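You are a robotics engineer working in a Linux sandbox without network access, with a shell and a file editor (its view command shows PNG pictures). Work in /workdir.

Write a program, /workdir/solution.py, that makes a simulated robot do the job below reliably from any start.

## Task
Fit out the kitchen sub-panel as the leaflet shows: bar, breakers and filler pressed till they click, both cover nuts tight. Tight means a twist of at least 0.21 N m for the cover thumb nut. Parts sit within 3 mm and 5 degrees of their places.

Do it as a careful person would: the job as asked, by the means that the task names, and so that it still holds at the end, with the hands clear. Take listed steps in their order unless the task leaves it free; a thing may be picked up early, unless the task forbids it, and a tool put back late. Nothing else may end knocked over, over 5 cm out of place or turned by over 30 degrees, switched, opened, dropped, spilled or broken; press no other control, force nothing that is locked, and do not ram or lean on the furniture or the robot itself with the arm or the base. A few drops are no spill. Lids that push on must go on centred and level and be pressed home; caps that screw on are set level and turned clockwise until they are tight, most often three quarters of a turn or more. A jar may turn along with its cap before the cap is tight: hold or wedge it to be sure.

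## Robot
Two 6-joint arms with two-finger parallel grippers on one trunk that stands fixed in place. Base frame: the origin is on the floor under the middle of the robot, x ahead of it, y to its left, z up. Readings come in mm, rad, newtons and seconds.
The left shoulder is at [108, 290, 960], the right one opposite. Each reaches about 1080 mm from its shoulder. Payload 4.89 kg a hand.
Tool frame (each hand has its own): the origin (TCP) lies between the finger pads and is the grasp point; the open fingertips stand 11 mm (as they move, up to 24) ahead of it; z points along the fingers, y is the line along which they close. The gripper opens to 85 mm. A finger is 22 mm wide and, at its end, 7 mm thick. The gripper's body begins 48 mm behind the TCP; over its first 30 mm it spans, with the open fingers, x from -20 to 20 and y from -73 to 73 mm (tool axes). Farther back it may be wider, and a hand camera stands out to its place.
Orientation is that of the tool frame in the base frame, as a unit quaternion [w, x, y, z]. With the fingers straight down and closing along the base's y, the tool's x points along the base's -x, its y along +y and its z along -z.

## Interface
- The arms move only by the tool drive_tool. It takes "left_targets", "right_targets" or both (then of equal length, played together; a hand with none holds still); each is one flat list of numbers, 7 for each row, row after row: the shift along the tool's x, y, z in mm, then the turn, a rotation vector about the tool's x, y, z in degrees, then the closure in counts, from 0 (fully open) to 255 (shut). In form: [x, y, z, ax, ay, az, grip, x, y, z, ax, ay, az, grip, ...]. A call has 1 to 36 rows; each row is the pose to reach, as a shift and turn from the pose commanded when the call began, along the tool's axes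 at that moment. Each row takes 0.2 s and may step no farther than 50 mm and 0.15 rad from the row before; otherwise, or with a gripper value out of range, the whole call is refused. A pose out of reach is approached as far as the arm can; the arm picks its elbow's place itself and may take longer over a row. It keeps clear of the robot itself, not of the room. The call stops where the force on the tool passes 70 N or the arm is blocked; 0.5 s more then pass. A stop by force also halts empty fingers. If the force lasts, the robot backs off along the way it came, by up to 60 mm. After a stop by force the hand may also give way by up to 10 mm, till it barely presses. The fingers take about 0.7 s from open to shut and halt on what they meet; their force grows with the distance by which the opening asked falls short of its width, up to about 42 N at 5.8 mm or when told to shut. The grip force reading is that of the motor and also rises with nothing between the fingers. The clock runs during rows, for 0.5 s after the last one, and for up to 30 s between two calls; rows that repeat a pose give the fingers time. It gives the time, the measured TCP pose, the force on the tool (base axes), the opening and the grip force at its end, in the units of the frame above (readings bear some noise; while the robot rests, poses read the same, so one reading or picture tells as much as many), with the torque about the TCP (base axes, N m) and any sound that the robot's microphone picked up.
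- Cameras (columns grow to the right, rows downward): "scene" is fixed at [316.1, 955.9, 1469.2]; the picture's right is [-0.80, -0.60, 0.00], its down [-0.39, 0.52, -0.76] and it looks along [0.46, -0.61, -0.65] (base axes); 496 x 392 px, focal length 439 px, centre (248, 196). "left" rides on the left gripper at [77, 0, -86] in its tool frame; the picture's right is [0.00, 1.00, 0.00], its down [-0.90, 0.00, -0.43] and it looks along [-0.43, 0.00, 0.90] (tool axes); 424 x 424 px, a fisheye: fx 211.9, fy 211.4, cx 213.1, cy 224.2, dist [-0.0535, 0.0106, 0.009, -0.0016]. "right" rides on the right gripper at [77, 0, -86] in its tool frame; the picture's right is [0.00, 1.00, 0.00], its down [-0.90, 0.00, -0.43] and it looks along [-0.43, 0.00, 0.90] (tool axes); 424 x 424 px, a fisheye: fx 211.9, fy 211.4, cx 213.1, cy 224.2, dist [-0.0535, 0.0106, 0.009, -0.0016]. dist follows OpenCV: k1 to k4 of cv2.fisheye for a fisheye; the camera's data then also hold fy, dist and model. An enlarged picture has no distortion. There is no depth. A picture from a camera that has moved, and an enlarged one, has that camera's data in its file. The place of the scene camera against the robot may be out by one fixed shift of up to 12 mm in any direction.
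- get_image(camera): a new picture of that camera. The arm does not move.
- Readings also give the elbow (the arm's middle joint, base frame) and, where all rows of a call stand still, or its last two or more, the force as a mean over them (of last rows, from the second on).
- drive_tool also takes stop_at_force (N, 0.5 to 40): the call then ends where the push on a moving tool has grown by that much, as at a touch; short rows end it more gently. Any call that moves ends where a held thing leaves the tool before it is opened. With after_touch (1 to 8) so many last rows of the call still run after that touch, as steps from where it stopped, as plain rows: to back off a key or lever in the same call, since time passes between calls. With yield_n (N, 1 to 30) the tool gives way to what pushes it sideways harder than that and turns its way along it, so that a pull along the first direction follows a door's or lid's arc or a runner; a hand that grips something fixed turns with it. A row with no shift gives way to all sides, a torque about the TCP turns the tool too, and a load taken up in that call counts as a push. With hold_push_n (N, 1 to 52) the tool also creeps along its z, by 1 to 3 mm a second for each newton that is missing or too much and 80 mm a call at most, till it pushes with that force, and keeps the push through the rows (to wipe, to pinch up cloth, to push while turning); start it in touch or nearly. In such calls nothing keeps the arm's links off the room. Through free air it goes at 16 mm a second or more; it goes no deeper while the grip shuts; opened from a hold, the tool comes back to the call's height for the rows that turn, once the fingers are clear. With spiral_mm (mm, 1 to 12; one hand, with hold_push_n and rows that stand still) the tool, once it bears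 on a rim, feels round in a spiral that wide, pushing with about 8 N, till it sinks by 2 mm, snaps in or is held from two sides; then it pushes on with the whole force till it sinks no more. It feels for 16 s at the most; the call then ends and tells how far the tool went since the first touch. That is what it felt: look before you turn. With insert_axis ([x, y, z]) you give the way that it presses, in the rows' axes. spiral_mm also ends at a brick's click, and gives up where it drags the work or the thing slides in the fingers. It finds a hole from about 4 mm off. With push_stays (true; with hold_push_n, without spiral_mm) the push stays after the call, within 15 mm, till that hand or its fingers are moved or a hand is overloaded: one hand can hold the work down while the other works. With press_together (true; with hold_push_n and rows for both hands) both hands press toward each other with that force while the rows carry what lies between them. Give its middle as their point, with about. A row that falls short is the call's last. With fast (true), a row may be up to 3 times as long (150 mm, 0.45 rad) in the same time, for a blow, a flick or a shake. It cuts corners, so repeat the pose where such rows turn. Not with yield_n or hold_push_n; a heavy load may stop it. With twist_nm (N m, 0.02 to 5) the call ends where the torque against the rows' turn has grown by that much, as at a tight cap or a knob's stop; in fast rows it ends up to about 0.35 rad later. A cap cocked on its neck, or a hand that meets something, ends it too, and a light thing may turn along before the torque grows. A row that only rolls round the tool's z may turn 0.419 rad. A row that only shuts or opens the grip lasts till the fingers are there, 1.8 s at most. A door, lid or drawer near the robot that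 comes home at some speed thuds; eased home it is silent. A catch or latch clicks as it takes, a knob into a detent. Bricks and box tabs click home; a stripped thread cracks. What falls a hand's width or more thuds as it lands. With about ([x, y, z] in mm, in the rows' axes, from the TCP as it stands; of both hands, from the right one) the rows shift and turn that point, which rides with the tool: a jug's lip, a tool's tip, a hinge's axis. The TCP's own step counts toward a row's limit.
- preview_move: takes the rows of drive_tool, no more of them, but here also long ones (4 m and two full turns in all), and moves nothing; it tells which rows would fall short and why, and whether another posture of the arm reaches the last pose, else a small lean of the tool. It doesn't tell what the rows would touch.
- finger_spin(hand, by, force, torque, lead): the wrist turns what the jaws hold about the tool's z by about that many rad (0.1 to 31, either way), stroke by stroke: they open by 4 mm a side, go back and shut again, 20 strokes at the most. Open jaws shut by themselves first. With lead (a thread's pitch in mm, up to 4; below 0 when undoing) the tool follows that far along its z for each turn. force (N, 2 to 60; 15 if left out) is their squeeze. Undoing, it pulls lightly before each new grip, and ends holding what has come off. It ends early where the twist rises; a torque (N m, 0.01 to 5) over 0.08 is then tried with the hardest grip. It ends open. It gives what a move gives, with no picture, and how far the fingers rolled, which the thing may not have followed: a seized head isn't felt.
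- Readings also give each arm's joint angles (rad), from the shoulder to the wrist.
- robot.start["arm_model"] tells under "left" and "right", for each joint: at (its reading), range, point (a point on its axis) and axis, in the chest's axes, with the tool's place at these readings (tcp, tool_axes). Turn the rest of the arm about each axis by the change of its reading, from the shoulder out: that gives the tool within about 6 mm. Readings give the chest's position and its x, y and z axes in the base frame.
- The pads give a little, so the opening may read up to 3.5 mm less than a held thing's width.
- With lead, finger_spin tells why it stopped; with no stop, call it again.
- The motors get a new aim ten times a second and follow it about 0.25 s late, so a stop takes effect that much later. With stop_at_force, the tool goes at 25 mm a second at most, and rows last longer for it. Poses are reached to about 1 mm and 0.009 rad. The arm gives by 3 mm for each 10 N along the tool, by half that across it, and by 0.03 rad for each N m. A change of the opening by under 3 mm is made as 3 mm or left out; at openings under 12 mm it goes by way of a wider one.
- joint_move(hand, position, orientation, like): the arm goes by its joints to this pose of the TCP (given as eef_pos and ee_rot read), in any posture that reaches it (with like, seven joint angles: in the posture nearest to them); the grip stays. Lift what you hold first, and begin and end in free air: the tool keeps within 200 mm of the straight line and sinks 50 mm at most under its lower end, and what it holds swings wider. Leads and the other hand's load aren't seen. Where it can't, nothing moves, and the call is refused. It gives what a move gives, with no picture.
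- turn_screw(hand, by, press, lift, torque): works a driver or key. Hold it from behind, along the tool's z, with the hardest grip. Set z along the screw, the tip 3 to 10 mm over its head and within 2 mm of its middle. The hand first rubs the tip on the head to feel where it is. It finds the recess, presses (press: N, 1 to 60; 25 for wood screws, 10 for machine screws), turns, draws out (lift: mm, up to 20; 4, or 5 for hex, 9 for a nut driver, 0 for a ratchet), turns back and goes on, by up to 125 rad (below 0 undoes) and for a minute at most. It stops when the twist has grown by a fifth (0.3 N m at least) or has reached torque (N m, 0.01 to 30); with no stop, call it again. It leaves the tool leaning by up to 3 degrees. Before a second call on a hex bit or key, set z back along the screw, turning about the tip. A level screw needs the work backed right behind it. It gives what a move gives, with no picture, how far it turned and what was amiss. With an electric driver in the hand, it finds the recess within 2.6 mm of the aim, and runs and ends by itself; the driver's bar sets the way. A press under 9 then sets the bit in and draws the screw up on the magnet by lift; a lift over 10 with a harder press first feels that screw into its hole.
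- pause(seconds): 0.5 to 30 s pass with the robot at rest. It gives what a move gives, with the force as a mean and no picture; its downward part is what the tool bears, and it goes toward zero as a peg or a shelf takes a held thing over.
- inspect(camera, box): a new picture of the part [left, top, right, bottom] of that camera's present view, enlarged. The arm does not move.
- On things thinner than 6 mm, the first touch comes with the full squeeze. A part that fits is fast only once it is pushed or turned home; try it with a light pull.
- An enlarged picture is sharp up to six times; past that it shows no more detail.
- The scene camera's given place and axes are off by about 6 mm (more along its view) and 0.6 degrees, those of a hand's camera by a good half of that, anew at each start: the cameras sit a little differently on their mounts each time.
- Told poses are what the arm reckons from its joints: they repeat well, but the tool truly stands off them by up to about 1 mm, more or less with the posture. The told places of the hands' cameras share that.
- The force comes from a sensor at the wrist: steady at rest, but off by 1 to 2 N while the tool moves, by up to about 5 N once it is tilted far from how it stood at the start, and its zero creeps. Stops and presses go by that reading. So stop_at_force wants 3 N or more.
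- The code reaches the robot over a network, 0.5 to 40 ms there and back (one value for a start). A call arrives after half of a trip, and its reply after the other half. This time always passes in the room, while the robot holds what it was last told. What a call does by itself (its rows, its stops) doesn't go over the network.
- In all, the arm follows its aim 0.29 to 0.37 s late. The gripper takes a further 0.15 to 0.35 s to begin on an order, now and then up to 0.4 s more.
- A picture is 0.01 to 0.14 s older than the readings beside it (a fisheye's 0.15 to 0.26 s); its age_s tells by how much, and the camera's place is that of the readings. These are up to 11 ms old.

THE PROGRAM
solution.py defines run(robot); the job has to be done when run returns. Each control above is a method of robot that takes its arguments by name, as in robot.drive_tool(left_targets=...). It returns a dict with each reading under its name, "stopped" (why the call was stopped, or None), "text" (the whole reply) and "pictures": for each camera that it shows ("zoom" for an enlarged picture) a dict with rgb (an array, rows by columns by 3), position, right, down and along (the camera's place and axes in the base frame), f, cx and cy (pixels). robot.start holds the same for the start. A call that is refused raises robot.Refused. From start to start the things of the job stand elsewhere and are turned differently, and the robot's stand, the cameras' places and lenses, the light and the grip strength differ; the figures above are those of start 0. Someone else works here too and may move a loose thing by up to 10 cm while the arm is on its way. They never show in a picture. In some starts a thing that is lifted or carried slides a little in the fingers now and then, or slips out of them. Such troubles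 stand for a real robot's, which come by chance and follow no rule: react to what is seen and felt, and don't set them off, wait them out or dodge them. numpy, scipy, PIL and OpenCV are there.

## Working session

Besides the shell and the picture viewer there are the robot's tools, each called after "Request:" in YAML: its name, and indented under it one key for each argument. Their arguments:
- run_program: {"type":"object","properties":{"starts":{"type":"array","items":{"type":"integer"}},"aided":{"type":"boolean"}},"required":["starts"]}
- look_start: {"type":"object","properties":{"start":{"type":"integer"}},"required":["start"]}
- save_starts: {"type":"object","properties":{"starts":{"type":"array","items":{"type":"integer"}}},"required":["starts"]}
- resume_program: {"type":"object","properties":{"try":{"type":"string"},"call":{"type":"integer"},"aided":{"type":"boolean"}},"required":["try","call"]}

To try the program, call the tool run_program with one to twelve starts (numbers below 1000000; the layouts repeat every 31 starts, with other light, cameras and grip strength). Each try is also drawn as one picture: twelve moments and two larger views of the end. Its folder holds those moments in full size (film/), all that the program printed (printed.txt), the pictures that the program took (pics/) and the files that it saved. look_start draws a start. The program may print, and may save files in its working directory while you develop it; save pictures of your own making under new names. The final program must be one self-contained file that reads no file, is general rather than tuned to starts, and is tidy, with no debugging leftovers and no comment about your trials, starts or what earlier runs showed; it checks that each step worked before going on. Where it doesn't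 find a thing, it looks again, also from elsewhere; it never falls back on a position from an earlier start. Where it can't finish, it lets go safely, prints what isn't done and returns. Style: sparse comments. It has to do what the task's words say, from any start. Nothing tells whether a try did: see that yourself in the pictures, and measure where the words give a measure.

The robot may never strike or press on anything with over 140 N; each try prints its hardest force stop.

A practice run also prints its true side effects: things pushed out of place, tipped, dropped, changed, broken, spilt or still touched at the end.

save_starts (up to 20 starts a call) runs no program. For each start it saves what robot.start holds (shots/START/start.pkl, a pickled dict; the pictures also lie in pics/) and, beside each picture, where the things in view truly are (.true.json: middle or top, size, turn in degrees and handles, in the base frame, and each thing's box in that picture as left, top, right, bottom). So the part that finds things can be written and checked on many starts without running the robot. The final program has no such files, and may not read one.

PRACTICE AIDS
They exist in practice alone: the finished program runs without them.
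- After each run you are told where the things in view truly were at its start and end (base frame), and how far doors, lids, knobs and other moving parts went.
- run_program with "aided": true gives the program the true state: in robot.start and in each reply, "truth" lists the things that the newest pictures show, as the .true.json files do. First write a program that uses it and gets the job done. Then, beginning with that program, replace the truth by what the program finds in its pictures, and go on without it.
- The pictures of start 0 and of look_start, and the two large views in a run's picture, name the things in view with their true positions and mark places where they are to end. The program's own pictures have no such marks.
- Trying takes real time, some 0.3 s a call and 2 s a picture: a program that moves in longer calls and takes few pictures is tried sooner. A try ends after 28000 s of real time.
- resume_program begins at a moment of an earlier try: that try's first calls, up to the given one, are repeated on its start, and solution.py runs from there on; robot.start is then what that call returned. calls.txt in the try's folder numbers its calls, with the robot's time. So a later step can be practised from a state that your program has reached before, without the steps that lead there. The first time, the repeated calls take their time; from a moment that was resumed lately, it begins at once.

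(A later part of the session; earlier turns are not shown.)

```bash
cd /workdir && cat src/a_geom.py src/b_arm.py src/c_shape.py src/d_parts.py
```

```text
"""Fits out the kitchen sub-panel: neutral bar, breakers, cover, filler plate, thumb nuts.

Lengths are in mm, angles in degrees unless named otherwise, poses are 4x4 matrices in the base frame.
"""
import functools
import itertools

import cv2
import numpy as np
from scipy.spatial.transform import Rotation

EX, EY, EZ = np.eye(3)
norm = np.linalg.norm


import sys; sys.path.insert(0, '/workdir/tmp'); from hooks import trace, keep, note  #DEV
class Trouble(Exception):
    """A step did not work out."""


# ---------------------------------------------------------------- poses

def pose(p=(0, 0, 0), R=None):
    T = np.eye(4)
    T[:3, 3] = p
    if R is not None:
        T[:3, :3] = R
    return T


def shift(x=0.0, y=0.0, z=0.0):
    return pose((x, y, z))


def rotation(vector):
    return cv2.Rodrigues(np.asarray(vector, float))[0]


def rotvec(R):
    return Rotation.from_matrix(R[:3, :3]).as_rotvec()


def turn(axis, angle):
    return pose(R=rotation(np.asarray(axis, float) * np.radians(angle)))


def inv(T):
    R = T[:3, :3].T
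    return pose(-R @ T[:3, 3], R)


def apply(T, points):
    return np.asarray(points, float) @ T[:3, :3].T + T[:3, 3]


def unit(v):
    return v / (norm(v, axis=-1, keepdims=True) + 1e-12)


def cross(a, b):
    return np.array([a[1] * b[2] - a[2] * b[1], a[2] * b[0] - a[0] * b[2], a[0] * b[1] - a[1] * b[0]])


def frame(p, z, x):
    z = unit(np.asarray(z, float))
    x = unit(x - z * (x @ z))
    return pose(p, np.column_stack([x, cross(z, x), z]))


def angle_between(a, b):
    return np.degrees(np.arccos(np.clip(a @ b / (norm(a) * norm(b)), -1, 1)))


def gap(A, B):
    """Distance and angle between two poses."""
    cos = (np.sum(A[:3, :3] * B[:3, :3]) - 1) / 2
    return norm(A[:3, 3] - B[:3, 3]), np.degrees(np.arccos(np.clip(cos, -1, 1)))


def heading(T):
    return np.degrees(np.arctan2(T[1, 0], T[0, 0]))


def blend(A, B, s):
    R = A[:3, :3] @ rotation(s * rotvec(A[:3, :3].T @ B[:3, :3]))
    return pose(A[:3, 3] + s * (B[:3, 3] - A[:3, 3]), R)


DOWN = turn(EY, 180)


class Boxes:
    """A set of oriented boxes: middles c, axes R (as columns), half sizes h."""

    def __init__(self, c=(), R=(), h=()):
        self.c = np.reshape(np.asarray(c, float), (-1, 3))
        self.R = np.reshape(np.asarray(R, float), (-1, 3, 3))
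        self.h = np.reshape(np.asarray(h, float), (-1, 3))

    @classmethod
    def spans(cls, rows):
        a = np.array([r[:6] for r in rows], float).reshape(-1, 3, 2)
        return cls(a.mean(2), np.tile(np.eye(3), (len(a), 1, 1)), np.abs(a[:, :, 1] - a[:, :, 0]) / 2)

    @classmethod
    def rod(cls, a, b, side, half):
        T = frame((a + b) / 2, b - a, side)
        return cls(T[:3, 3], T[:3, :3], (half[0], half[1], norm(b - a) / 2))

    @classmethod
    def join(cls, sets):
        sets = list(sets) or [cls()]
        return cls(*(np.concatenate([getattr(s, k) for s in sets]) for k in "cRh"))

    def __add__(self, other):
        return Boxes.join([self, other])

    def __len__(self):
        return len(self.c)

    def __getitem__(self, i):
        return Boxes(self.c[i], self.R[i], self.h[i])

    def at(self, T):
        return Boxes(apply(T, self.c), T[:3, :3] @ self.R, self.h)

    def grown(self, by):
        return Boxes(self.c, self.R, np.maximum(self.h + by, 0.01))

    def corners(self):
        signs = np.array(list(itertools.product((-1, 1), repeat=3)))
        return (self.c[:, None] + (signs * self.h[:, None]) @ self.R.transpose(0, 2, 1)).reshape(-1, 3)

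    def extents(self):
        return (np.abs(self.R) @ self.h[:, :, None])[:, :, 0]

    def clearance(self, other, far=15.0):
        """Least separation from the other boxes, at most far; below 0 where they overlap."""
        d = other.c[None] - self.c[:, None]
        i, j = np.nonzero((np.abs(d) - self.extents()[:, None] - other.extents()[None]).max(2) < far)
        if not len(i):
            return far
        A, B = self.R[i].transpose(0, 2, 1), other.R[j].transpose(0, 2, 1)
        edge = np.cross(A[:, :, None], B[:, None]).reshape(-1, 9, 3)
        axes = np.concatenate([A, B, edge], 1)
        size = norm(axes, axis=2)
        apart = (np.abs(axes @ d[i, j][:, :, None]) - np.abs(axes @ self.R[i]) @ self.h[i][:, :, None]
                 - np.abs(axes @ other.R[j]) @ other.h[j][:, :, None])[:, :, 0]
        return min(far, np.where(size > 1e-3, apart / (size + 1e-12), -1e9).max(1).min())

    def cast(self, eye, rays):
        """For each ray from the eye: after how many of its lengths it meets a box (inf for never), and which."""
        if not len(self) or not len(rays):
            return np.full(len(rays), np.inf), np.zeros(len(rays), int)
        middle = unit(unit(rays).mean(0))
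        spread = np.arccos(np.clip((unit(rays) @ middle).min(), -1, 1))
        reach = norm(self.c - eye, axis=1)
        cone = np.arcsin(np.minimum(norm(self.h, axis=1) / reach, 1))
        off = np.arccos(np.clip((self.c - eye) @ middle / reach, -1, 1))
        index = np.nonzero((off < spread + cone) | (cone > 1.57) | (off == off.min()))[0]
        near = self[index]
        o = (eye - near.c)[:, None] @ near.R
        d = rays @ near.R + 1e-9
        t0, t1 = (-near.h[:, None] - o) / d, (near.h[:, None] - o) / d
        lo, hi = np.minimum(t0, t1), np.maximum(t0, t1)
        enter = np.maximum(np.maximum(lo[..., 0], lo[..., 1]), lo[..., 2])
        leave = np.minimum(np.minimum(hi[..., 0], hi[..., 1]), hi[..., 2])
        enter = np.where((enter < leave) & (leave > 0), enter, np.inf)
        return enter.min(0), index[enter.argmin(0)]

    def hide(self, eye, points):
        return self.cast(eye, points - eye)[0] < 1


from a_geom import *  #DEV
# ---------------------------------------------------------------- the arms

class Kinematics:
    """Closed-form kinematics of one arm, elbow up and wrist outward."""

    def __init__(self, model, chest):
        p = np.array(model["point"])
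        normal, tool = np.array(model["axis"][1]), np.array(model["tool_axes"][2])
        self.side = np.sign(p[0, 1])
        self.base = p[0] + chest
        self.upper, self.fore = norm(cross(p[3] - p[1], normal)), norm(cross(p[4] - p[3], normal))
        self.offset = (p[5] - p[0]) @ normal
        self.wrist = abs((p[6] - p[5]) @ np.array(model["axis"][5]))
        self.hand = (np.array(model["tcp"]) - p[5]) @ tool
        self.range = np.array(model["range"])[[0, 1, 3, 4, 5, 6]]

    def solve(self, T, spare=6.0):
        """Joint angles (rad) for a tool pose, or None."""
        z = T[:3, 2]
        W = T[:3, 3] - self.hand * z - self.base
        r = np.hypot(W[0], W[1])
        if r < abs(self.offset) + 60:
            return None
        phi = np.arctan2(W[1], W[0]) - np.arcsin(self.offset / r)
        u, n = np.array([np.cos(phi), np.sin(phi), 0]), np.array([-np.sin(phi), np.cos(phi), 0])
        if abs(z @ n) > 0.94:
            return None
        e = unit(cross(z, n))
        out, up = (W - self.wrist * e) @ u, W[2] - self.wrist * e[2]
        d = np.hypot(out, up)
        if not 250 < d < self.upper + self.fore - spare:
            return None
        elbow = np.arccos((d * d - self.upper ** 2 - self.fore ** 2) / (2 * self.upper * self.fore))
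        lift = np.arctan2(out, up) - np.arctan2(self.fore * np.sin(elbow), self.upper + self.fore * np.cos(elbow))
        pitch = lift + elbow - np.arctan2(-e[2], e @ u)
        roll = np.arctan2(-cross(e, T[:3, 0]) @ z, -e @ T[:3, 0])
        q = np.array([-self.side * phi, lift, elbow, pitch, np.pi / 2 + self.side * np.arcsin(z @ n), -self.side * roll])
        return q if np.all(q > self.range[:, 0] + 0.03) and np.all(q < self.range[:, 1] - 0.03) else None

    def chain(self, q):
        """Tool pose, the arm plane's normal and the places of the joints."""
        phi = -self.side * q[0]
        u, n = np.array([np.cos(phi), np.sin(phi), 0]), np.array([-np.sin(phi), np.cos(phi), 0])
        elbow = self.base + self.upper * (u * np.sin(q[1]) + EZ * np.cos(q[1]))
        first = elbow + self.fore * (u * np.sin(q[1] + q[2]) + EZ * np.cos(q[1] + q[2]))
        a = q[1] + q[2] - q[3]
        e = u * np.cos(a) - EZ * np.sin(a)
        second = first + self.offset * n
        third = second + self.wrist * e
        lean = self.side * (q[4] - np.pi / 2)
        z = cross(n, e) * np.cos(lean) + n * np.sin(lean)
        x = -e * np.cos(q[5]) + self.side * cross(z, e) * np.sin(q[5])
        return frame(third + self.hand * z, z, x), n, e, (elbow, first, second, third)

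    def links(self, q):
        T, n, e, (elbow, first, second, third) = self.chain(q)
        out = n * np.sign(self.offset)
        return Boxes.join([Boxes.rod(elbow, first, n, (48, 48)),
                           Boxes.rod(first - 62 * out, second, e, (42, 42)),
                           Boxes.rod(second - 62 * e, third, n, (42, 42)),
                           Boxes.rod(third - 62 * T[:3, 2], third + 100 * T[:3, 2], e, (42, 42))])


def fingertip(width):
    """How far the fingertips stand ahead of the TCP at an opening."""
    return np.sqrt(57.5 ** 2 - (width / 2 - 5.7) ** 2) - 33


from b_arm import *  #DEV
# ---------------------------------------------------------------- shapes

class Edges:
    """Short pieces of a shape's edges.

    p is a piece's middle, t its half span, n and m are the normals of the faces that meet there,
    light points to the brighter side where that is known, and rim pieces show only in outline.
    """

    def __init__(self, piece=7.0):
        self.rows, self.piece = [], piece

    def line(self, a, b, n, m=None, light=(0, 0, 0), rim=0):
        a, b = np.asarray(a, float), np.asarray(b, float)
        count = max(1, round(norm(b - a) / self.piece))
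        t = (b - a) / count
        for i in range(count):
            self.rows.append((a + t * (i + 0.5), t / 2, n, n if m is None else m, light, (rim,) * 3))
        return self

    def polygon(self, corners, light=0):
        corners = np.asarray(corners, float)
        for a, b in zip(corners, np.roll(corners, 1, 0)):
            inward = unit(cross(EZ, b - a))
            self.line(a, b, EZ, light=light * inward * np.sign(inward @ (corners.mean(0) - a)))
        return self

    def patch(self, x0, x1, y0, y1, z, light=0):
        return self.polygon([(x0, y0, z), (x1, y0, z), (x1, y1, z), (x0, y1, z)], light)

    def block(self, *span, foot=True, bevel=0.0):
        s = np.reshape(span[:6], (3, 2))
        for k, i, j in itertools.product(range(3), range(2), range(2)):
            u, v = (k + 1) % 3, (k + 2) % 3
            a, b = np.zeros((2, 3))
            a[[k, u, v]], b[[k, u, v]] = (s[k, 0], s[u, i], s[v, j]), (s[k, 1], s[u, i], s[v, j])
            n, m = np.eye(3)[u] * (2 * i - 1), np.eye(3)[v] * (2 * j - 1)
            low = min(n[2], m[2]) < 0
            if foot or not low:
                inset = 0 if low else 0.25 * bevel * (n + m)
                self.line(a - inset, b - inset, n, m, rim=bevel > 0 and not low)
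        return self

    def ring(self, centre, axis, radius, count=6, light=0, wall=False):
        T = frame(centre, axis, EX if abs(axis[0]) < 0.5 else EY)
        for a in np.arange(count) * 2 * np.pi / count:
            out = T[:3, :2] @ (np.cos(a), np.sin(a))
            self.rows.append((centre + out * radius, cross(axis, out) * radius * min(np.pi / count, 0.2), axis,
                              out if wall else axis, -light * out, (0, 0, 0)))
        return self

    def wall(self, x, y, z0, z1, radius):
        for a in np.arange(24) * 15.0:
            out, n, m = (turn(EZ, a + d)[:3, 0] for d in (0, -7.5, 7.5))
            self.line((x, y, z0) + out * radius, (x, y, z1) + out * radius, n, m, rim=1)
        return self

    def done(self):
        self.p, self.t, self.n, self.m, self.light, rim = np.array(self.rows, float).transpose(1, 0, 2)
        self.rim = rim[:, 0] > 0
        return self


from c_shape import *  #DEV
# ---------------------------------------------------------------- the parts
# A part's frame is the one it has when fitted: x to the back of the box, y to the left, z up from its foot.

PITCH = 25.4
LEAFLET = (("40", 0.5), ("GF", 2), ("20", 3), ("15", 4), ("GF", 5), ("20", 7), ("20", 8), ("15", 9))
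FILLER_SLOT = 6
STUDS = ((45, 132), (45, -132))


def slot_y(slot):
    return (4.5 - slot) * PITCH


class Kind:
    """A sort of thing.

    paints are (box, tone), the most telling first; pinches are (closing axis, box to pinch, width);
    rests are the directions that can point up; twins are turns after which it looks much the same.
    """

    def __init__(self, name, spans, edges, paints=(), pinches=(), rests=(), twins=()):
        self.name, self.pinches, self.twins = name, pinches, twins
        self.solid, self.edges = Boxes.spans(spans), edges.done()
        corners = self.solid.corners()
        self.middle, self.radius = (corners.max(0) + corners.min(0)) / 2, norm(np.ptp(corners, axis=0)) / 2
        self.rests = [frame((0, 0, 0), up, EX if abs(up[0]) < 0.5 else EY).T for up in rests]
        spots = [(p, n, tone) for span, tone in paints for p, n in face_spots(span)
                 if not (np.abs(p + n - self.solid.c) < self.solid.h + 0.5).all(1).any()]
        if spots:
            self.spots, self.normals, self.tones = (np.array(column) for column in zip(*spots))
            self.colour = paints[0][1]
            self.marks = [(Boxes.spans([span]), tone) for span, tone in paints[:1 if self.colour == GREY else 2]]

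    def resting(self, rest, yaw=0.0):
        """Its pose on the plane z = 0, with its middle over the origin."""
        T = turn(EZ, yaw) @ rest
        middle = apply(T, self.middle)
        return shift(-middle[0], -middle[1], -self.solid.at(T).corners()[:, 2].min()) @ T


def face_spots(span):
    s = np.reshape(span, (3, 2))
    grid = [lo + (hi - lo) * (np.arange(n) + 0.5) / n for lo, hi in s for n in [int(np.sqrt((hi - lo) / 2.8) + 0.1)]]
    for k, i in itertools.product(range(3), range(2)):
        for p in itertools.product(*(grid[j] if j != k else [s[k, i]] for j in range(3))):
            yield np.array(p), np.eye(3)[k] * (2 * i - 1)


GREY, WHITE, DARK, RED, GREEN, BLUE = range(6)


def make_breaker(name, colour, half):
    body, cap = (-37, 37, -half, half, 0, 44), (-22, 22, -half, half, 44, 60)
    toggle = (4, 12, 6 - half, half - 6, 60, 69)
    edges = Edges(9).block(*body).block(*cap, bevel=1.5).block(*toggle, bevel=1.2)
    return Kind(name, [body, cap, toggle], edges, [(cap, colour), (body, DARK), (toggle, DARK)],
                [(0, cap, 44), (0, body, 74), (1, body, 2 * half)], [EZ, EY, -EY, EX, -EX], [turn(EZ, 180)])


def make_bar():
    body = (-6, 6, -65, 65, 0, 20)
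    edges = Edges(12).block(*body)
    for side, k in itertools.product((-1, 1), range(10)):
        edges.ring(np.array([6 * side, (k - 4.5) * 12, 11.2]), side * EX, 2.86, 4, -1)
    for k in range(10):
        edges.ring(np.array([0, (k - 4.5) * 12, 20.3]), EZ, 3.8, 4)
    middle = (-6, 6, -36, 36, 0, 20)
    return Kind("bar", [body], edges, [(body, GREY)], [(0, middle, 12), (2, middle, 20)], [EZ, EX, -EZ],
                [shift(z=10) @ turn(EY, a) @ shift(z=-10) for a in range(20, 360, 20)]
                + [shift(y=y) for y in (-24, -12, 12, 24)])


def make_filler():
    plug, flange = (-22.4, 22.4, -12.1, 12.1, 0, 9), (-27.2, 27.2, -12.1, 12.1, 9, 12)
    knob = (-8, 8, -12, 12, 12, 30)
    edges = Edges(8).block(*plug).block(*flange).block(*knob, bevel=1.5)
    return Kind("filler", [plug, flange, knob], edges, [(flange, GREY), (plug, GREY), (knob, GREY)],
                [(0, knob, 16), (1, (-8, 8, -12, 12, 0, 30), 24)], [EZ, EY, -EY])


def make_nut():
    edges = Edges().wall(0, 0, 4, 16, 13.5)
    edges.ring(16 * EZ, EZ, 13.4, 14, wall=True).ring(4 * EZ, -EZ, 13.4, 14, wall=True)
    edges.ring(16 * EZ, EZ, 3.2, 6, -1).ring(0 * EZ, -EZ, 8, 8, wall=True)
    spans = [(-13, 13, -4, 4, 4, 16), (-4, 4, -13, 13, 4, 16), (-9.6, 9.6, -9.6, 9.6, 4, 16), (-6, 6, -6, 6, 0, 4)]
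    return Kind("nut", spans, edges, [(spans[2], DARK)], [(0, (-13, 13, -7, 7, 4, 16), 26.5)], [EZ, EY, -EZ],
                [shift(z=20) @ turn(EX, 180)])


def make_cover():
    handle = (12.3, 26.3, -30, 30, 3, 28)
    edges = Edges(14).patch(-95, 95, -155, 155, 3).patch(-55.7, -9.8, -128, 128, 3)
    edges.patch(49, 75, -75, 75, 3, 1).block(*handle, bevel=1.5)
    for x, y in STUDS:
        edges.ring(np.array([x, y, 3]), EZ, 3.75, 8)
    spans = [handle, (-95, -55.7, -155, 155, 0, 3), (-9.8, 95, -155, 155, 0, 3),
             (-56, -9, 128, 155, 0, 3), (-56, -9, -155, -128, 0, 3)]
    return Kind("cover", spans, edges)


def make_box():
    edges = Edges(8)
    for name, slot in LEAFLET:
        half = (PITCH if name == "40" else PITCH / 2) - 0.9
        edges.patch(14, 31, slot_y(slot) - half, slot_y(slot) + half, 22.7, 1)
    for x, y in STUDS:
        edges.wall(x, y, 62, 73, 3)
        edges.polygon([(x + 8.1 * np.cos(a), y + 8.1 * np.sin(a), 58) for a in np.arange(6) * np.pi / 3], 1)
    edges.piece = 12
    holder = (46, 70, -72, 72, 3, 27)
    edges.block(*holder, foot=False).patch(51.4, 64.6, -65.5, 65.5, 27)
    spans = [(-95, -92, -155, 155, 0, 58), (92, 95, -155, 155, 0, 58), (-95, 95, 152, 155, 0, 58),
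             (-95, 95, -155, -152, 0, 58), (-95, 95, -155, 155, 0, 3), (-78, 32, -130, 130, 0, 22), holder]
    spans += [(x - r, x + r, y - r, y + r, 0, top) for x, y in STUDS for r, top in ((6, 57), (2, 74))]
    return Kind("box", spans, edges)


KINDS = {k.name: k for k in (make_breaker("40", GREEN, 24.9), make_breaker("GF", WHITE, 12.2),
                             make_breaker("20", RED, 12.2), make_breaker("15", BLUE, 12.2),
                             make_bar(), make_filler(), make_nut(), make_cover(), make_box())}

# What is fixed round the box, in its frame: board, table, wooden stops, whatever lies beside the board, leaflet.
BOARD = (-225.5, 309.5, -410, 410, -9, 0)
FIXTURES = Boxes.spans([BOARD, (-290, 420, -900, 700, -700, -9), (-175, -165, -50, -10, 0, 8),
                        (-178, -162, 19, 31, 0, 8), (-178, -162, -91, -79, 0, 8), (-60, 60, 156, 170, 0, 14),
                        (-60, 60, -170, -156, 0, 14), (-280, 160, -800, -428, -9, 32)]
                       ) + Boxes.rod(np.array([112, 0, 0]), np.array([305, 0, 265]), EY, (212, 4))
```

```bash
cd /workdir && cat src/e_view.py src/f_hand.py src/g_fit.py
```

```text
from d_parts import *  #DEV
# ---------------------------------------------------------------- pictures

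def chroma(image):
    """Red against blue, and green against both."""
    r, g, b = np.moveaxis(image / (image.sum(-1, keepdims=True) + 20), -1, 0)
    return np.stack([r - b, 1.5 * g - 0.75 * (r + b)], -1)


def ramp(value, zero, one):
    return np.clip((value - zero) / (one - zero), 0, 1)


class View:
    """An enlarged picture of a hand camera.

    mount (the camera's correction) and grey (how it shows a grey as dark as the board) are shared by all its views.
    screen holds the fingers.
    """

    def __init__(self, picture, mount, grey=None, screen=Boxes()):
        u, _, w = np.linalg.svd(np.column_stack([picture[k] for k in ("right", "down", "along")]))
        self.told = pose(picture["position"], u @ w)
        self.mount, self.grey, self.screen = mount, grey, screen
        self.f, self.centre = picture["f"], np.array([picture["cx"], picture["cy"]]) - 0.5
        self.image = cv2.GaussianBlur(np.asarray(picture["rgb"], np.float32), (0, 0), 0.7)
        self.size = np.array(self.image.shape[1::-1])

    @property
    def T(self):
        return self.told @ self.mount

    def project(self, points):
        q = apply(inv(self.T), points)
        depth = np.maximum(q[..., 2], 1e-3)
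        return self.centre + self.f * q[..., :2] / depth[..., None], depth

    def inside(self, uv, border=2):
        return (uv[..., 0] > border) & (uv[..., 1] > border) & \
            (uv[..., 0] < self.size[0] - 1 - border) & (uv[..., 1] < self.size[1] - 1 - border)

    def rays(self, uv):
        d = (np.asarray(uv, float) - self.centre) / self.f
        return unit(np.concatenate([d, np.ones(d.shape[:-1] + (1,))], -1)) @ self.T[:3, :3].T

    def sample(self, image, uv):
        flat = uv.reshape(len(uv), -1, 2).astype(np.float32)
        got = cv2.remap(image, flat, None, cv2.INTER_LINEAR, borderMode=cv2.BORDER_REPLICATE)
        return got.reshape(uv.shape[:-1] + image.shape[2:])

    def tones(self):
        """How much each pixel looks like each tone, from 0 to 255."""
        image = cv2.GaussianBlur(self.image, (0, 0), 0.8) * (40 / self.grey).astype(np.float32)
        (warm, green), level = np.moveaxis(chroma(image), 2, 0), image.mean(2)
        neutral = ramp(np.hypot(warm, green), 0.11, 0.05)
        tones = {GREY: neutral, WHITE: neutral * ramp(level, 62, 100), DARK: neutral * ramp(level, 130, 80),
                 RED: ramp(-green, 0.1, 0.2) * ramp(warm, 0.1, 0.25), GREEN: ramp(green, 0.06, 0.16),
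                 BLUE: ramp(-warm, 0.1, 0.2)}
        return (255 * np.array([tones[t] for t in sorted(tones)])).astype(np.uint8)

    def contours(self):
        """For eight directions, each pixel's distance to the next edge that runs that way, in quarter pixels."""
        image = cv2.GaussianBlur(self.image, (0, 0), 1.0) * (40 / self.grey).astype(np.float32)
        cues = np.dstack([np.log(image.mean(2) + 15), 2.5 * chroma(image)])
        dx, dy = (cv2.Sobel(cues, -1, *d) * 125 for d in ((1, 0), (0, 1)))
        best = (dx * dx + dy * dy).argmax(2)[..., None]
        dx, dy = (np.take_along_axis(d, best, 2)[..., 0] for d in (dx, dy))
        edge = cv2.Canny(dx.astype(np.int16), dy.astype(np.int16), 24, 48, L2gradient=True) > 0
        way = np.arctan2(dx, -dy) * 8 / np.pi
        far = [cv2.distanceTransform(1 - (edge & (np.abs((way - k + 4) % 8 - 4) < 1)).astype(np.uint8), cv2.DIST_L2, 3)
               for k in range(8)]
        return np.minimum(4 * np.array(far), 255).astype(np.uint8)

    def pixels(self, uv):
        """Rows and columns next to picture points."""
        return tuple(np.clip(uv[..., k] + 0.5, 0, self.size[k] - 1).astype(np.intp) for k in (1, 0))

    def visible(self, edges, solid, T, screen):
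        eye = apply(inv(T), self.T[:3, 3])
        to_eye = unit(eye - edges.p)
        a, b = (to_eye * edges.n).sum(1), (to_eye * edges.m).sum(1)
        facing = np.where(edges.rim, a * b < 0, np.maximum(a, b) > 0.12)
        facing &= np.abs((to_eye * unit(edges.t)).sum(1)) < 0.95
        i = np.nonzero(facing & self.inside(self.project(apply(T, edges.p))[0], 5))[0]
        near = edges.p[i] + 1.2 * to_eye[i]
        i = i[~solid.grown(-0.3).hide(eye, near)]
        return i[~(self.screen + screen).hide(self.T[:3, 3], apply(T, edges.p[i]))]

    def match(self, edges, i, T, reach):
        """Finds the picture's edge next to each piece.

        Returns the normals of the planes through the eye and the edges found, and weights (0 where there is none).
        """
        X, span = apply(T, edges.p[i]), edges.t[i] @ T[:3, :3].T
        (uv, depth), (end, _) = self.project(X), self.project(X + span)
        along = end - uv
        across = unit(along)[:, ::-1] * (1, -1)
        scale = self.f / depth
        step = np.clip(reach * scale / 8, 0.5, 1.5)
        offsets = np.arange(-11, 12) * step[:, None]
        grid = (uv[:, None, None] + offsets[:, :, None, None] * across[:, None, None]
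                + np.linspace(-0.75, 0.75, 5)[:, None] * along[:, None, None])
        profile = self.sample(self.image, grid).mean(2)
        slope = (profile[:, 2:] - profile[:, :-2]) / (2 * step[:, None, None])
        level = profile[:, 1:-1].mean(2) + 25
        hue = slope - profile[:, 1:-1] * (slope.mean(2) / level)[..., None]
        strength = np.sqrt((slope ** 2).mean(2) + 3 * (hue ** 2).mean(2))
        a, b, c = strength[:, :-2], strength[:, 1:-1], strength[:, 2:]
        peak = (b >= a) & (b > c) & (b / level[:, 1:-1] > 0.012) & (b > 0.9)
        side = np.sign(np.round(((self.project(X + edges.light[i] @ T[:3, :3].T)[0] - uv) * across).sum(1), 6))
        peak &= side[:, None] * slope[:, 1:-1].mean(2) >= 0
        place = offsets[:, 2:-2] + step[:, None] * 0.5 * (a - c) / np.minimum(a - 2 * b + c, -1e-6)
        sure = np.minimum(b / level[:, 1:-1] / 0.06, 1)
        sigma = np.maximum(reach * scale, 2.0)[:, None] * 0.6
        merit = np.where(peak, (sure + 0.15 * b / (b.max(1, keepdims=True) + 1e-6))
                         * np.exp(-0.5 * (place / sigma) ** 2), 0)
        k = (np.arange(len(i)), merit.argmax(1))
        found = uv + np.where(merit[k] > 0, place[k], 0)[:, None] * across
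        plane = unit(np.cross(self.rays(found), self.rays(found + unit(along))))
        weight = np.where(merit[k] > 0.01, sure[k], 0) * np.clip(norm(along, axis=1) / 3, 0.3, 1)
        return plane, weight


def nudge(T, step, centre):
    """The pose shifted by step[:3] and turned by step[3:] (rad) about a centre."""
    R = rotation(step[3:])
    return pose(centre + step[:3] + R @ (T[:3, 3] - centre), R @ T[:3, :3])


from e_view import *  #DEV
# ---------------------------------------------------------------- the hands

class Link:
    """The robot and its newest readings."""

    def __init__(self, robot):
        self.robot, self.reply = robot, robot.start

    def call(self, control, **arguments):
        try:
            self.reply = getattr(self.robot, control)(**arguments)
        except self.robot.Refused as refusal:
            raise Trouble(f"{control} was refused: {refusal}") from None
        trace(control, arguments, self.reply)  #DEV
        return self.reply


@functools.lru_cache(maxsize=None)
def jaws(width):
    """The two fingers in the tool frame, their ends first."""
    tip, y = fingertip(width), width / 2
    side = [(-11, 11, y, y + 7.5, tip - 5, tip), (-11, 11, y, y + 14, tip - 36, tip - 5),
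            (-19.5, 19.5, max(y - 6, 0), y + 31, tip - 58, tip - 36), (-20, 20, 0, max(y + 31, 64), -112, tip - 58)]
    return Boxes.spans([(x0, x1, s * y0, s * y1, z0, z1) for x0, x1, y0, y1, z0, z1 in side for s in (-1, 1)])


class Hand:
    def __init__(self, link, name):
        self.link, self.name = link, name
        start = link.robot.start
        self.arm = Kinematics(start["arm_model"][name], np.array(start["chest position"]))
        self.lens = start["pictures"][name]
        self.camera = inv(self.T) @ View(self.lens, np.eye(4)).told
        self.mount, self.grey = np.eye(4), np.full(3, 45.0)
        self.palm = (Boxes.spans([(-40, 40, -40, 40, -160, -72), (0, 75, -20, 20, -135, -105)])
                     + Boxes.spans([(-20, 20, -20, 20, -30, 3)]).at(self.camera))
        self.closure = 0
        self.load = Boxes()

    def reading(self, what):
        return self.link.reply[f"{self.name}_{what}"]

    @property
    def T(self):
        return pose(self.reading("eef_pos"), Rotation.from_quat(np.roll(self.reading("ee_rot"), -1)).as_matrix())

    @property
    def width(self):
        return self.reading("grip_width")

    def outfit(self, width=None):
        """Gripper, camera and load in the tool frame."""
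        return jaws(int(np.clip(self.width if width is None else width, 0, 85))) + self.palm + self.load

    def room(self, T, obstacles, outfit=None, spare=6.0):
        """The clearance of hand and arm at a pose, -inf if it is out of reach."""
        q = self.arm.solve(T, spare)
        if q is None:
            return -np.inf
        return ((self.outfit() if outfit is None else outfit).at(T) + self.arm.links(q)).clearance(obstacles)

    # -- moving

    def play(self, poses, **options):
        """Runs rows through the poses. Returns why the call was stopped, if it was."""
        for first in range(0, len(poses), 36):
            here = inv(self.T)
            rows = [(*D[:3, 3], *np.degrees(rotvec(D)), self.closure) for D in (here @ T for T in poses[first:first + 36])]
            reply = self.link.call("drive_tool", **{self.name + "_targets": np.ravel(rows).tolist()}, **options)
            if reply["stopped"]:
                return reply["stopped"]
        return None

    def line(self, T, step=30.0):
        A = self.T
        distance, angle = gap(A, T)
        count = int(max(distance / step, angle / step * 5)) + 1
        return [blend(A, T, (i + 1) / count) for i in range(count)]

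    def glide(self, T, step=30.0):
        self.follow(self.line(T, step))

    def follow(self, poses):
        stopped = self.play(poses + poses[-1:] * 3)
        distance, angle = gap(self.T, poses[-1])
        if stopped or distance > 12 or angle > 5:
            raise Trouble(f"the {self.name} hand did not arrive: {stopped or 'out of reach'}")

    def settle(self, T, within=0.3):
        """Works off what is left between the hand and a pose."""
        for _ in range(8):
            distance, angle = gap(self.T, T)
            if distance < within and angle < within / 2:
                break
            self.follow(self.line(T))

    def raised(self, T, height):
        """Joint angles for the pose lifted to a height, drawn toward the shoulder as far as need be."""
        inward = unit((self.arm.base - T[:3, 3]) * (1, 1, 0))
        for pull in range(0, 200, 15):
            q = self.arm.solve(pose(inward * pull + EZ * (height - T[2, 3])) @ T, 3)
            if q is not None:
                return q
        return None

    def sweep(self, qa, qb):
        A, B = self.arm.chain(qa)[0], self.arm.chain(qb)[0]
        count = int(max(gap(A, B)[0] / 42, gap(A, B)[1] / 7.2, abs(qb[5] - qa[5]) / 0.2)) + 1
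        while True:
            qs = [qa + (qb - qa) * (i + 1) / count for i in range(count)]
            poses = [self.arm.chain(q)[0] for q in qs]
            if np.all(np.max([gap(a, b) for a, b in zip([A] + poses, poses)], 0) < (44, 7.6)):
                return list(zip(poses, qs))
            count += 1 + count // 8

    def travel(self, goal, obstacles):
        """Goes to a pose through free air, over the obstacles if need be."""
        here, outfit = self.T, self.outfit()
        ends = [self.arm.solve(T, -0.0) for T in (here, goal)]
        if ends[0] is None:
            ends[0] = self.raised(here, here[2, 3])
        if any(q is None for q in ends):
            raise Trouble("a pose is out of reach")
        margin = min(14, *(self.room(T, obstacles, outfit, 0) for T in (self.arm.chain(ends[0])[0], goal))) - 2
        for lift in (None, 0, 40, 90, 150, 230):
            via = [] if lift is None else [self.raised(T, max(here[2, 3], goal[2, 3]) + lift) for T in (here, goal)]
            if any(q is None for q in via):
                continue
            stops, rows = [ends[0], *via, ends[1]], []
            for qa, qb in zip(stops, stops[1:]):
                leg = self.sweep(qa, qb)
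                rows += leg + leg[-1:]
            if all((outfit.at(T) + self.arm.links(q)).clearance(obstacles) >= margin for T, q in rows):
                return self.follow([T for T, _ in rows[:-2]] + [goal])
        raise Trouble(f"no free way for the {self.name} hand")

    def grip(self, width):
        self.closure = int(np.clip((85.2 - width) * 3, 0, 255))
        self.play([self.T])

    # -- looking

    def snap(self, point, span):
        """An enlarged picture of what lies within span around a point."""
        lens, d = self.lens, apply(inv(self.T @ self.camera @ self.mount), point)
        off = np.arctan2(norm(d[:2]), d[2])
        radius = off * np.polyval([*lens["dist"][::-1], 1], off ** 2)
        size = np.array(lens["rgb"].shape[1::-1]) - 1
        half = np.clip(lens["f"] * np.arctan(span / 2 / norm(d)), size[0] / 12, size[0] / 2.3)
        middle = np.clip((lens["cx"], lens["cy"]) + lens["f"] * radius * unit(d[:2]), half, size - half)
        reply = self.link.robot.inspect(camera=self.name, box=[*(middle - half).tolist(), *(middle + half).tolist()])
        keep(reply, self)  #DEV
        return View(reply["pictures"]["zoom"], self.mount, self.grey, jaws(round(min(self.width, 85))).at(self.T).grown(1.5))

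    def viewpoint(self, point, back, distance, obstacles, yaw=None):
        """A tool pose that puts the camera at a distance from a point, in the direction back. None if there is none."""
        wish = heading(self.T @ DOWN) if yaw is None else yaw
        for extra in (0, 30, -30, 60, -60, 90, -90, 130, -130, 180):
            T = frame((0, 0, 0), -back, -turn(EZ, wish + extra)[:3, 0]) @ turn(EY, 10)
            T[:3, 3] = point + distance * back - T[:3, :3] @ self.camera[:3, 3]
            if self.room(T, obstacles) > 14:
                return T
        return None


def direction(azimuth, slope):
    return (turn(EZ, azimuth) @ turn(EY, slope))[:3, 2]


from f_hand import *  #DEV
# ---------------------------------------------------------------- fitting shapes to pictures

FREE, LEVEL = (20, 20, 20, 15, 15, 15), (20, 20, 20, 0.02, 0.02, 10)


def refine(kind, T, views, screen=Boxes(), reaches=(3, 2, 1.4, 1), slack=FREE, axes=np.eye(3), apparent=None):
    """Draws a pose onto the edges in the views. Returns it, and the share of its edges that were found.

    slack tells how far the pose may shift along and turn about the axes.
    Given the pose as it is apparent in each view alone, the camera's mount is corrected as well.
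    """
    give = np.kron(np.eye(4), axes) * np.r_[slack[:3], np.radians(slack[3:]), np.repeat((4, 0.01), 3)]
    size = 12 if apparent else 6
    prior, moved = np.linalg.inv(give @ give.T)[:size, :size], np.zeros(size)
    seen, hits = [], [np.zeros(0)]
    for n, reach in enumerate((*reaches, None)):
        if n % 3 == 0:
            seen = [(v, i) for v in views for i in [v.visible(kind.edges, kind.solid, T, screen)] if len(i) > 3]
        centre, H, g = apply(T, kind.middle), prior.copy(), prior @ moved
        for view, i in seen:
            first = apparent and n == 0
            plane, w = view.match(kind.edges, i, apparent[view] if first else T, reach or 1)
            X = apply(T, kind.edges.p[i])
            r = ((X - view.T[:3, 3]) * plane).sum(1)
            pixel = norm(centre - view.T[:3, 3]) / view.f
            if reach is None:
                hits.append((w > 0) * np.exp(-0.5 * (r / (0.3 + 0.5 * pixel)) ** 2))
                continue
            C = view.T
            J = np.hstack([plane, np.cross(X - centre, plane), -plane @ C[:3, :3],
                           -np.cross(X - C[:3, 3], plane) @ C[:3, :3]])[:, :size]
            w = w / (1 if first else 1 + (r / (0.5 * reach)) ** 2) ** 2 / (0.3 + pixel) ** 2
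            H += J.T @ (J * w[:, None])
            g += J.T @ (w * r)
        if reach is not None:
            step = -np.linalg.solve(H, g)
            moved += step
            T = nudge(T, step[:6], centre)
            if apparent:
                views[0].mount[:] = views[0].mount @ pose(step[6:9], rotation(step[9:]))
    hits = np.concatenate(hits)
    return T, hits.sum() / max(len(hits), 20)


def spot_pattern(view, image, patches, heights, yaws, step=2.5, half=150):
    """Where a flat pattern of patches (x0, x1, y0, y1, value) fits an image of the view best, and how well."""
    x0, x1, y0, y1, _ = patches[0]
    x, y = np.meshgrid(np.arange(x0, x1, step), np.arange(y0, y1, step))
    pattern = np.zeros(x.shape + image.shape[2:], np.float32)
    for a, b, c, d, value in patches:
        pattern[(x >= a) & (x <= b) & (y >= c) & (y <= d)] = value
    lens = np.array([[view.f, 0, view.centre[0]], [0, view.f, view.centre[1]], [0, 0, 1]])
    eye, along = view.T[:3, 3], view.T[:3, 2]
    best = (None, -1.0)
    for z, yaw in itertools.product(heights, yaws):
        plane = pose(eye + along * (z - eye[2]) / along[2]) @ turn(EZ, yaw) @ shift(-half * step, -half * step)
        warp = lens @ (inv(view.T) @ plane)[:3, [0, 1, 3]] * (step, step, 1)
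        plan = cv2.warpPerspective(image, warp, (2 * half, 2 * half), flags=cv2.INTER_LINEAR | cv2.WARP_INVERSE_MAP)
        plan += np.random.default_rng(0).normal(0, 0.01, plan.shape).astype(np.float32)
        _, score, _, (i, j) = cv2.minMaxLoc(cv2.matchTemplate(plan, pattern, cv2.TM_CCOEFF_NORMED))
        if score > best[1]:
            best = plane @ shift(i * step - x0, j * step - y0), score
    return best


def spot_box(view, near=None):
    """The box's pose in one view, from its row of coloured slot labels, or None."""
    hues = {RED: (0.2, -0.14), GREEN: (-0.07, 0.22), BLUE: (-0.18, -0.02), WHITE: (0, 0)}
    patches = [(2, 43, -138, 138, 0)]
    for name, slot in LEAFLET:
        half = PITCH if name == "40" else PITCH / 2
        patches.append((14, 31, slot_y(slot) - half, slot_y(slot) + half, hues[KINDS[name].colour]))
    image = chroma(view.image)
    T = spot_pattern(view, image, patches, range(715, 850, 30), range(-32, 33, 4))[0] if near is None else near @ shift(z=22.7)
    T, score = spot_pattern(view, image, patches, T[2, 3] + np.arange(-18, 19, 4.5), heading(T) + np.arange(-2, 3), 2.0, 170)
    note('box score', score)  #DEV
    return refine(KINDS["box"], T @ shift(z=-22.7), [view], slack=LEVEL)[0] if score > 0.5 else None


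def spot_cover(view, level):
    """The cover's rough pose from its bright plate and dark window, or None."""
    image = np.sqrt(view.image.min(2) / 255)
    patches = [(-107, 107, -167, 167, 0), (-95, 95, -155, 155, 1), (-55.7, -9.8, -128, 128, 0), (12, 26, -30, 30, 0)]
    T, _ = spot_pattern(view, image, patches, [level], range(0, 360, 6), 5.0, 80)
    T, score = spot_pattern(view, image, patches, [level], heading(T) + np.arange(-4, 5))
    note('cover score', score)  #DEV
    return T @ shift(z=-3) if score > 0.5 else None


def measure_grey(view, box):
    """The colour of the box's grey floor at the brightness of the board."""
    def colours(xs):
        uv = view.project(apply(box, [(x, y, 0) for x in xs for y in range(-120, 121, 8)]))[0]
        return view.sample(view.image, uv[None])[0][view.inside(uv)]

    grey, board = np.median(colours(range(-55, -30, 5)), 0), colours(range(-220, -110, 8))
    brown = chroma(board * 40 / grey)[:, 0] > 0.1
    return grey * (np.median(board[brown].mean(1)) / grey.mean() if brown.sum() > 30 else 1)
```

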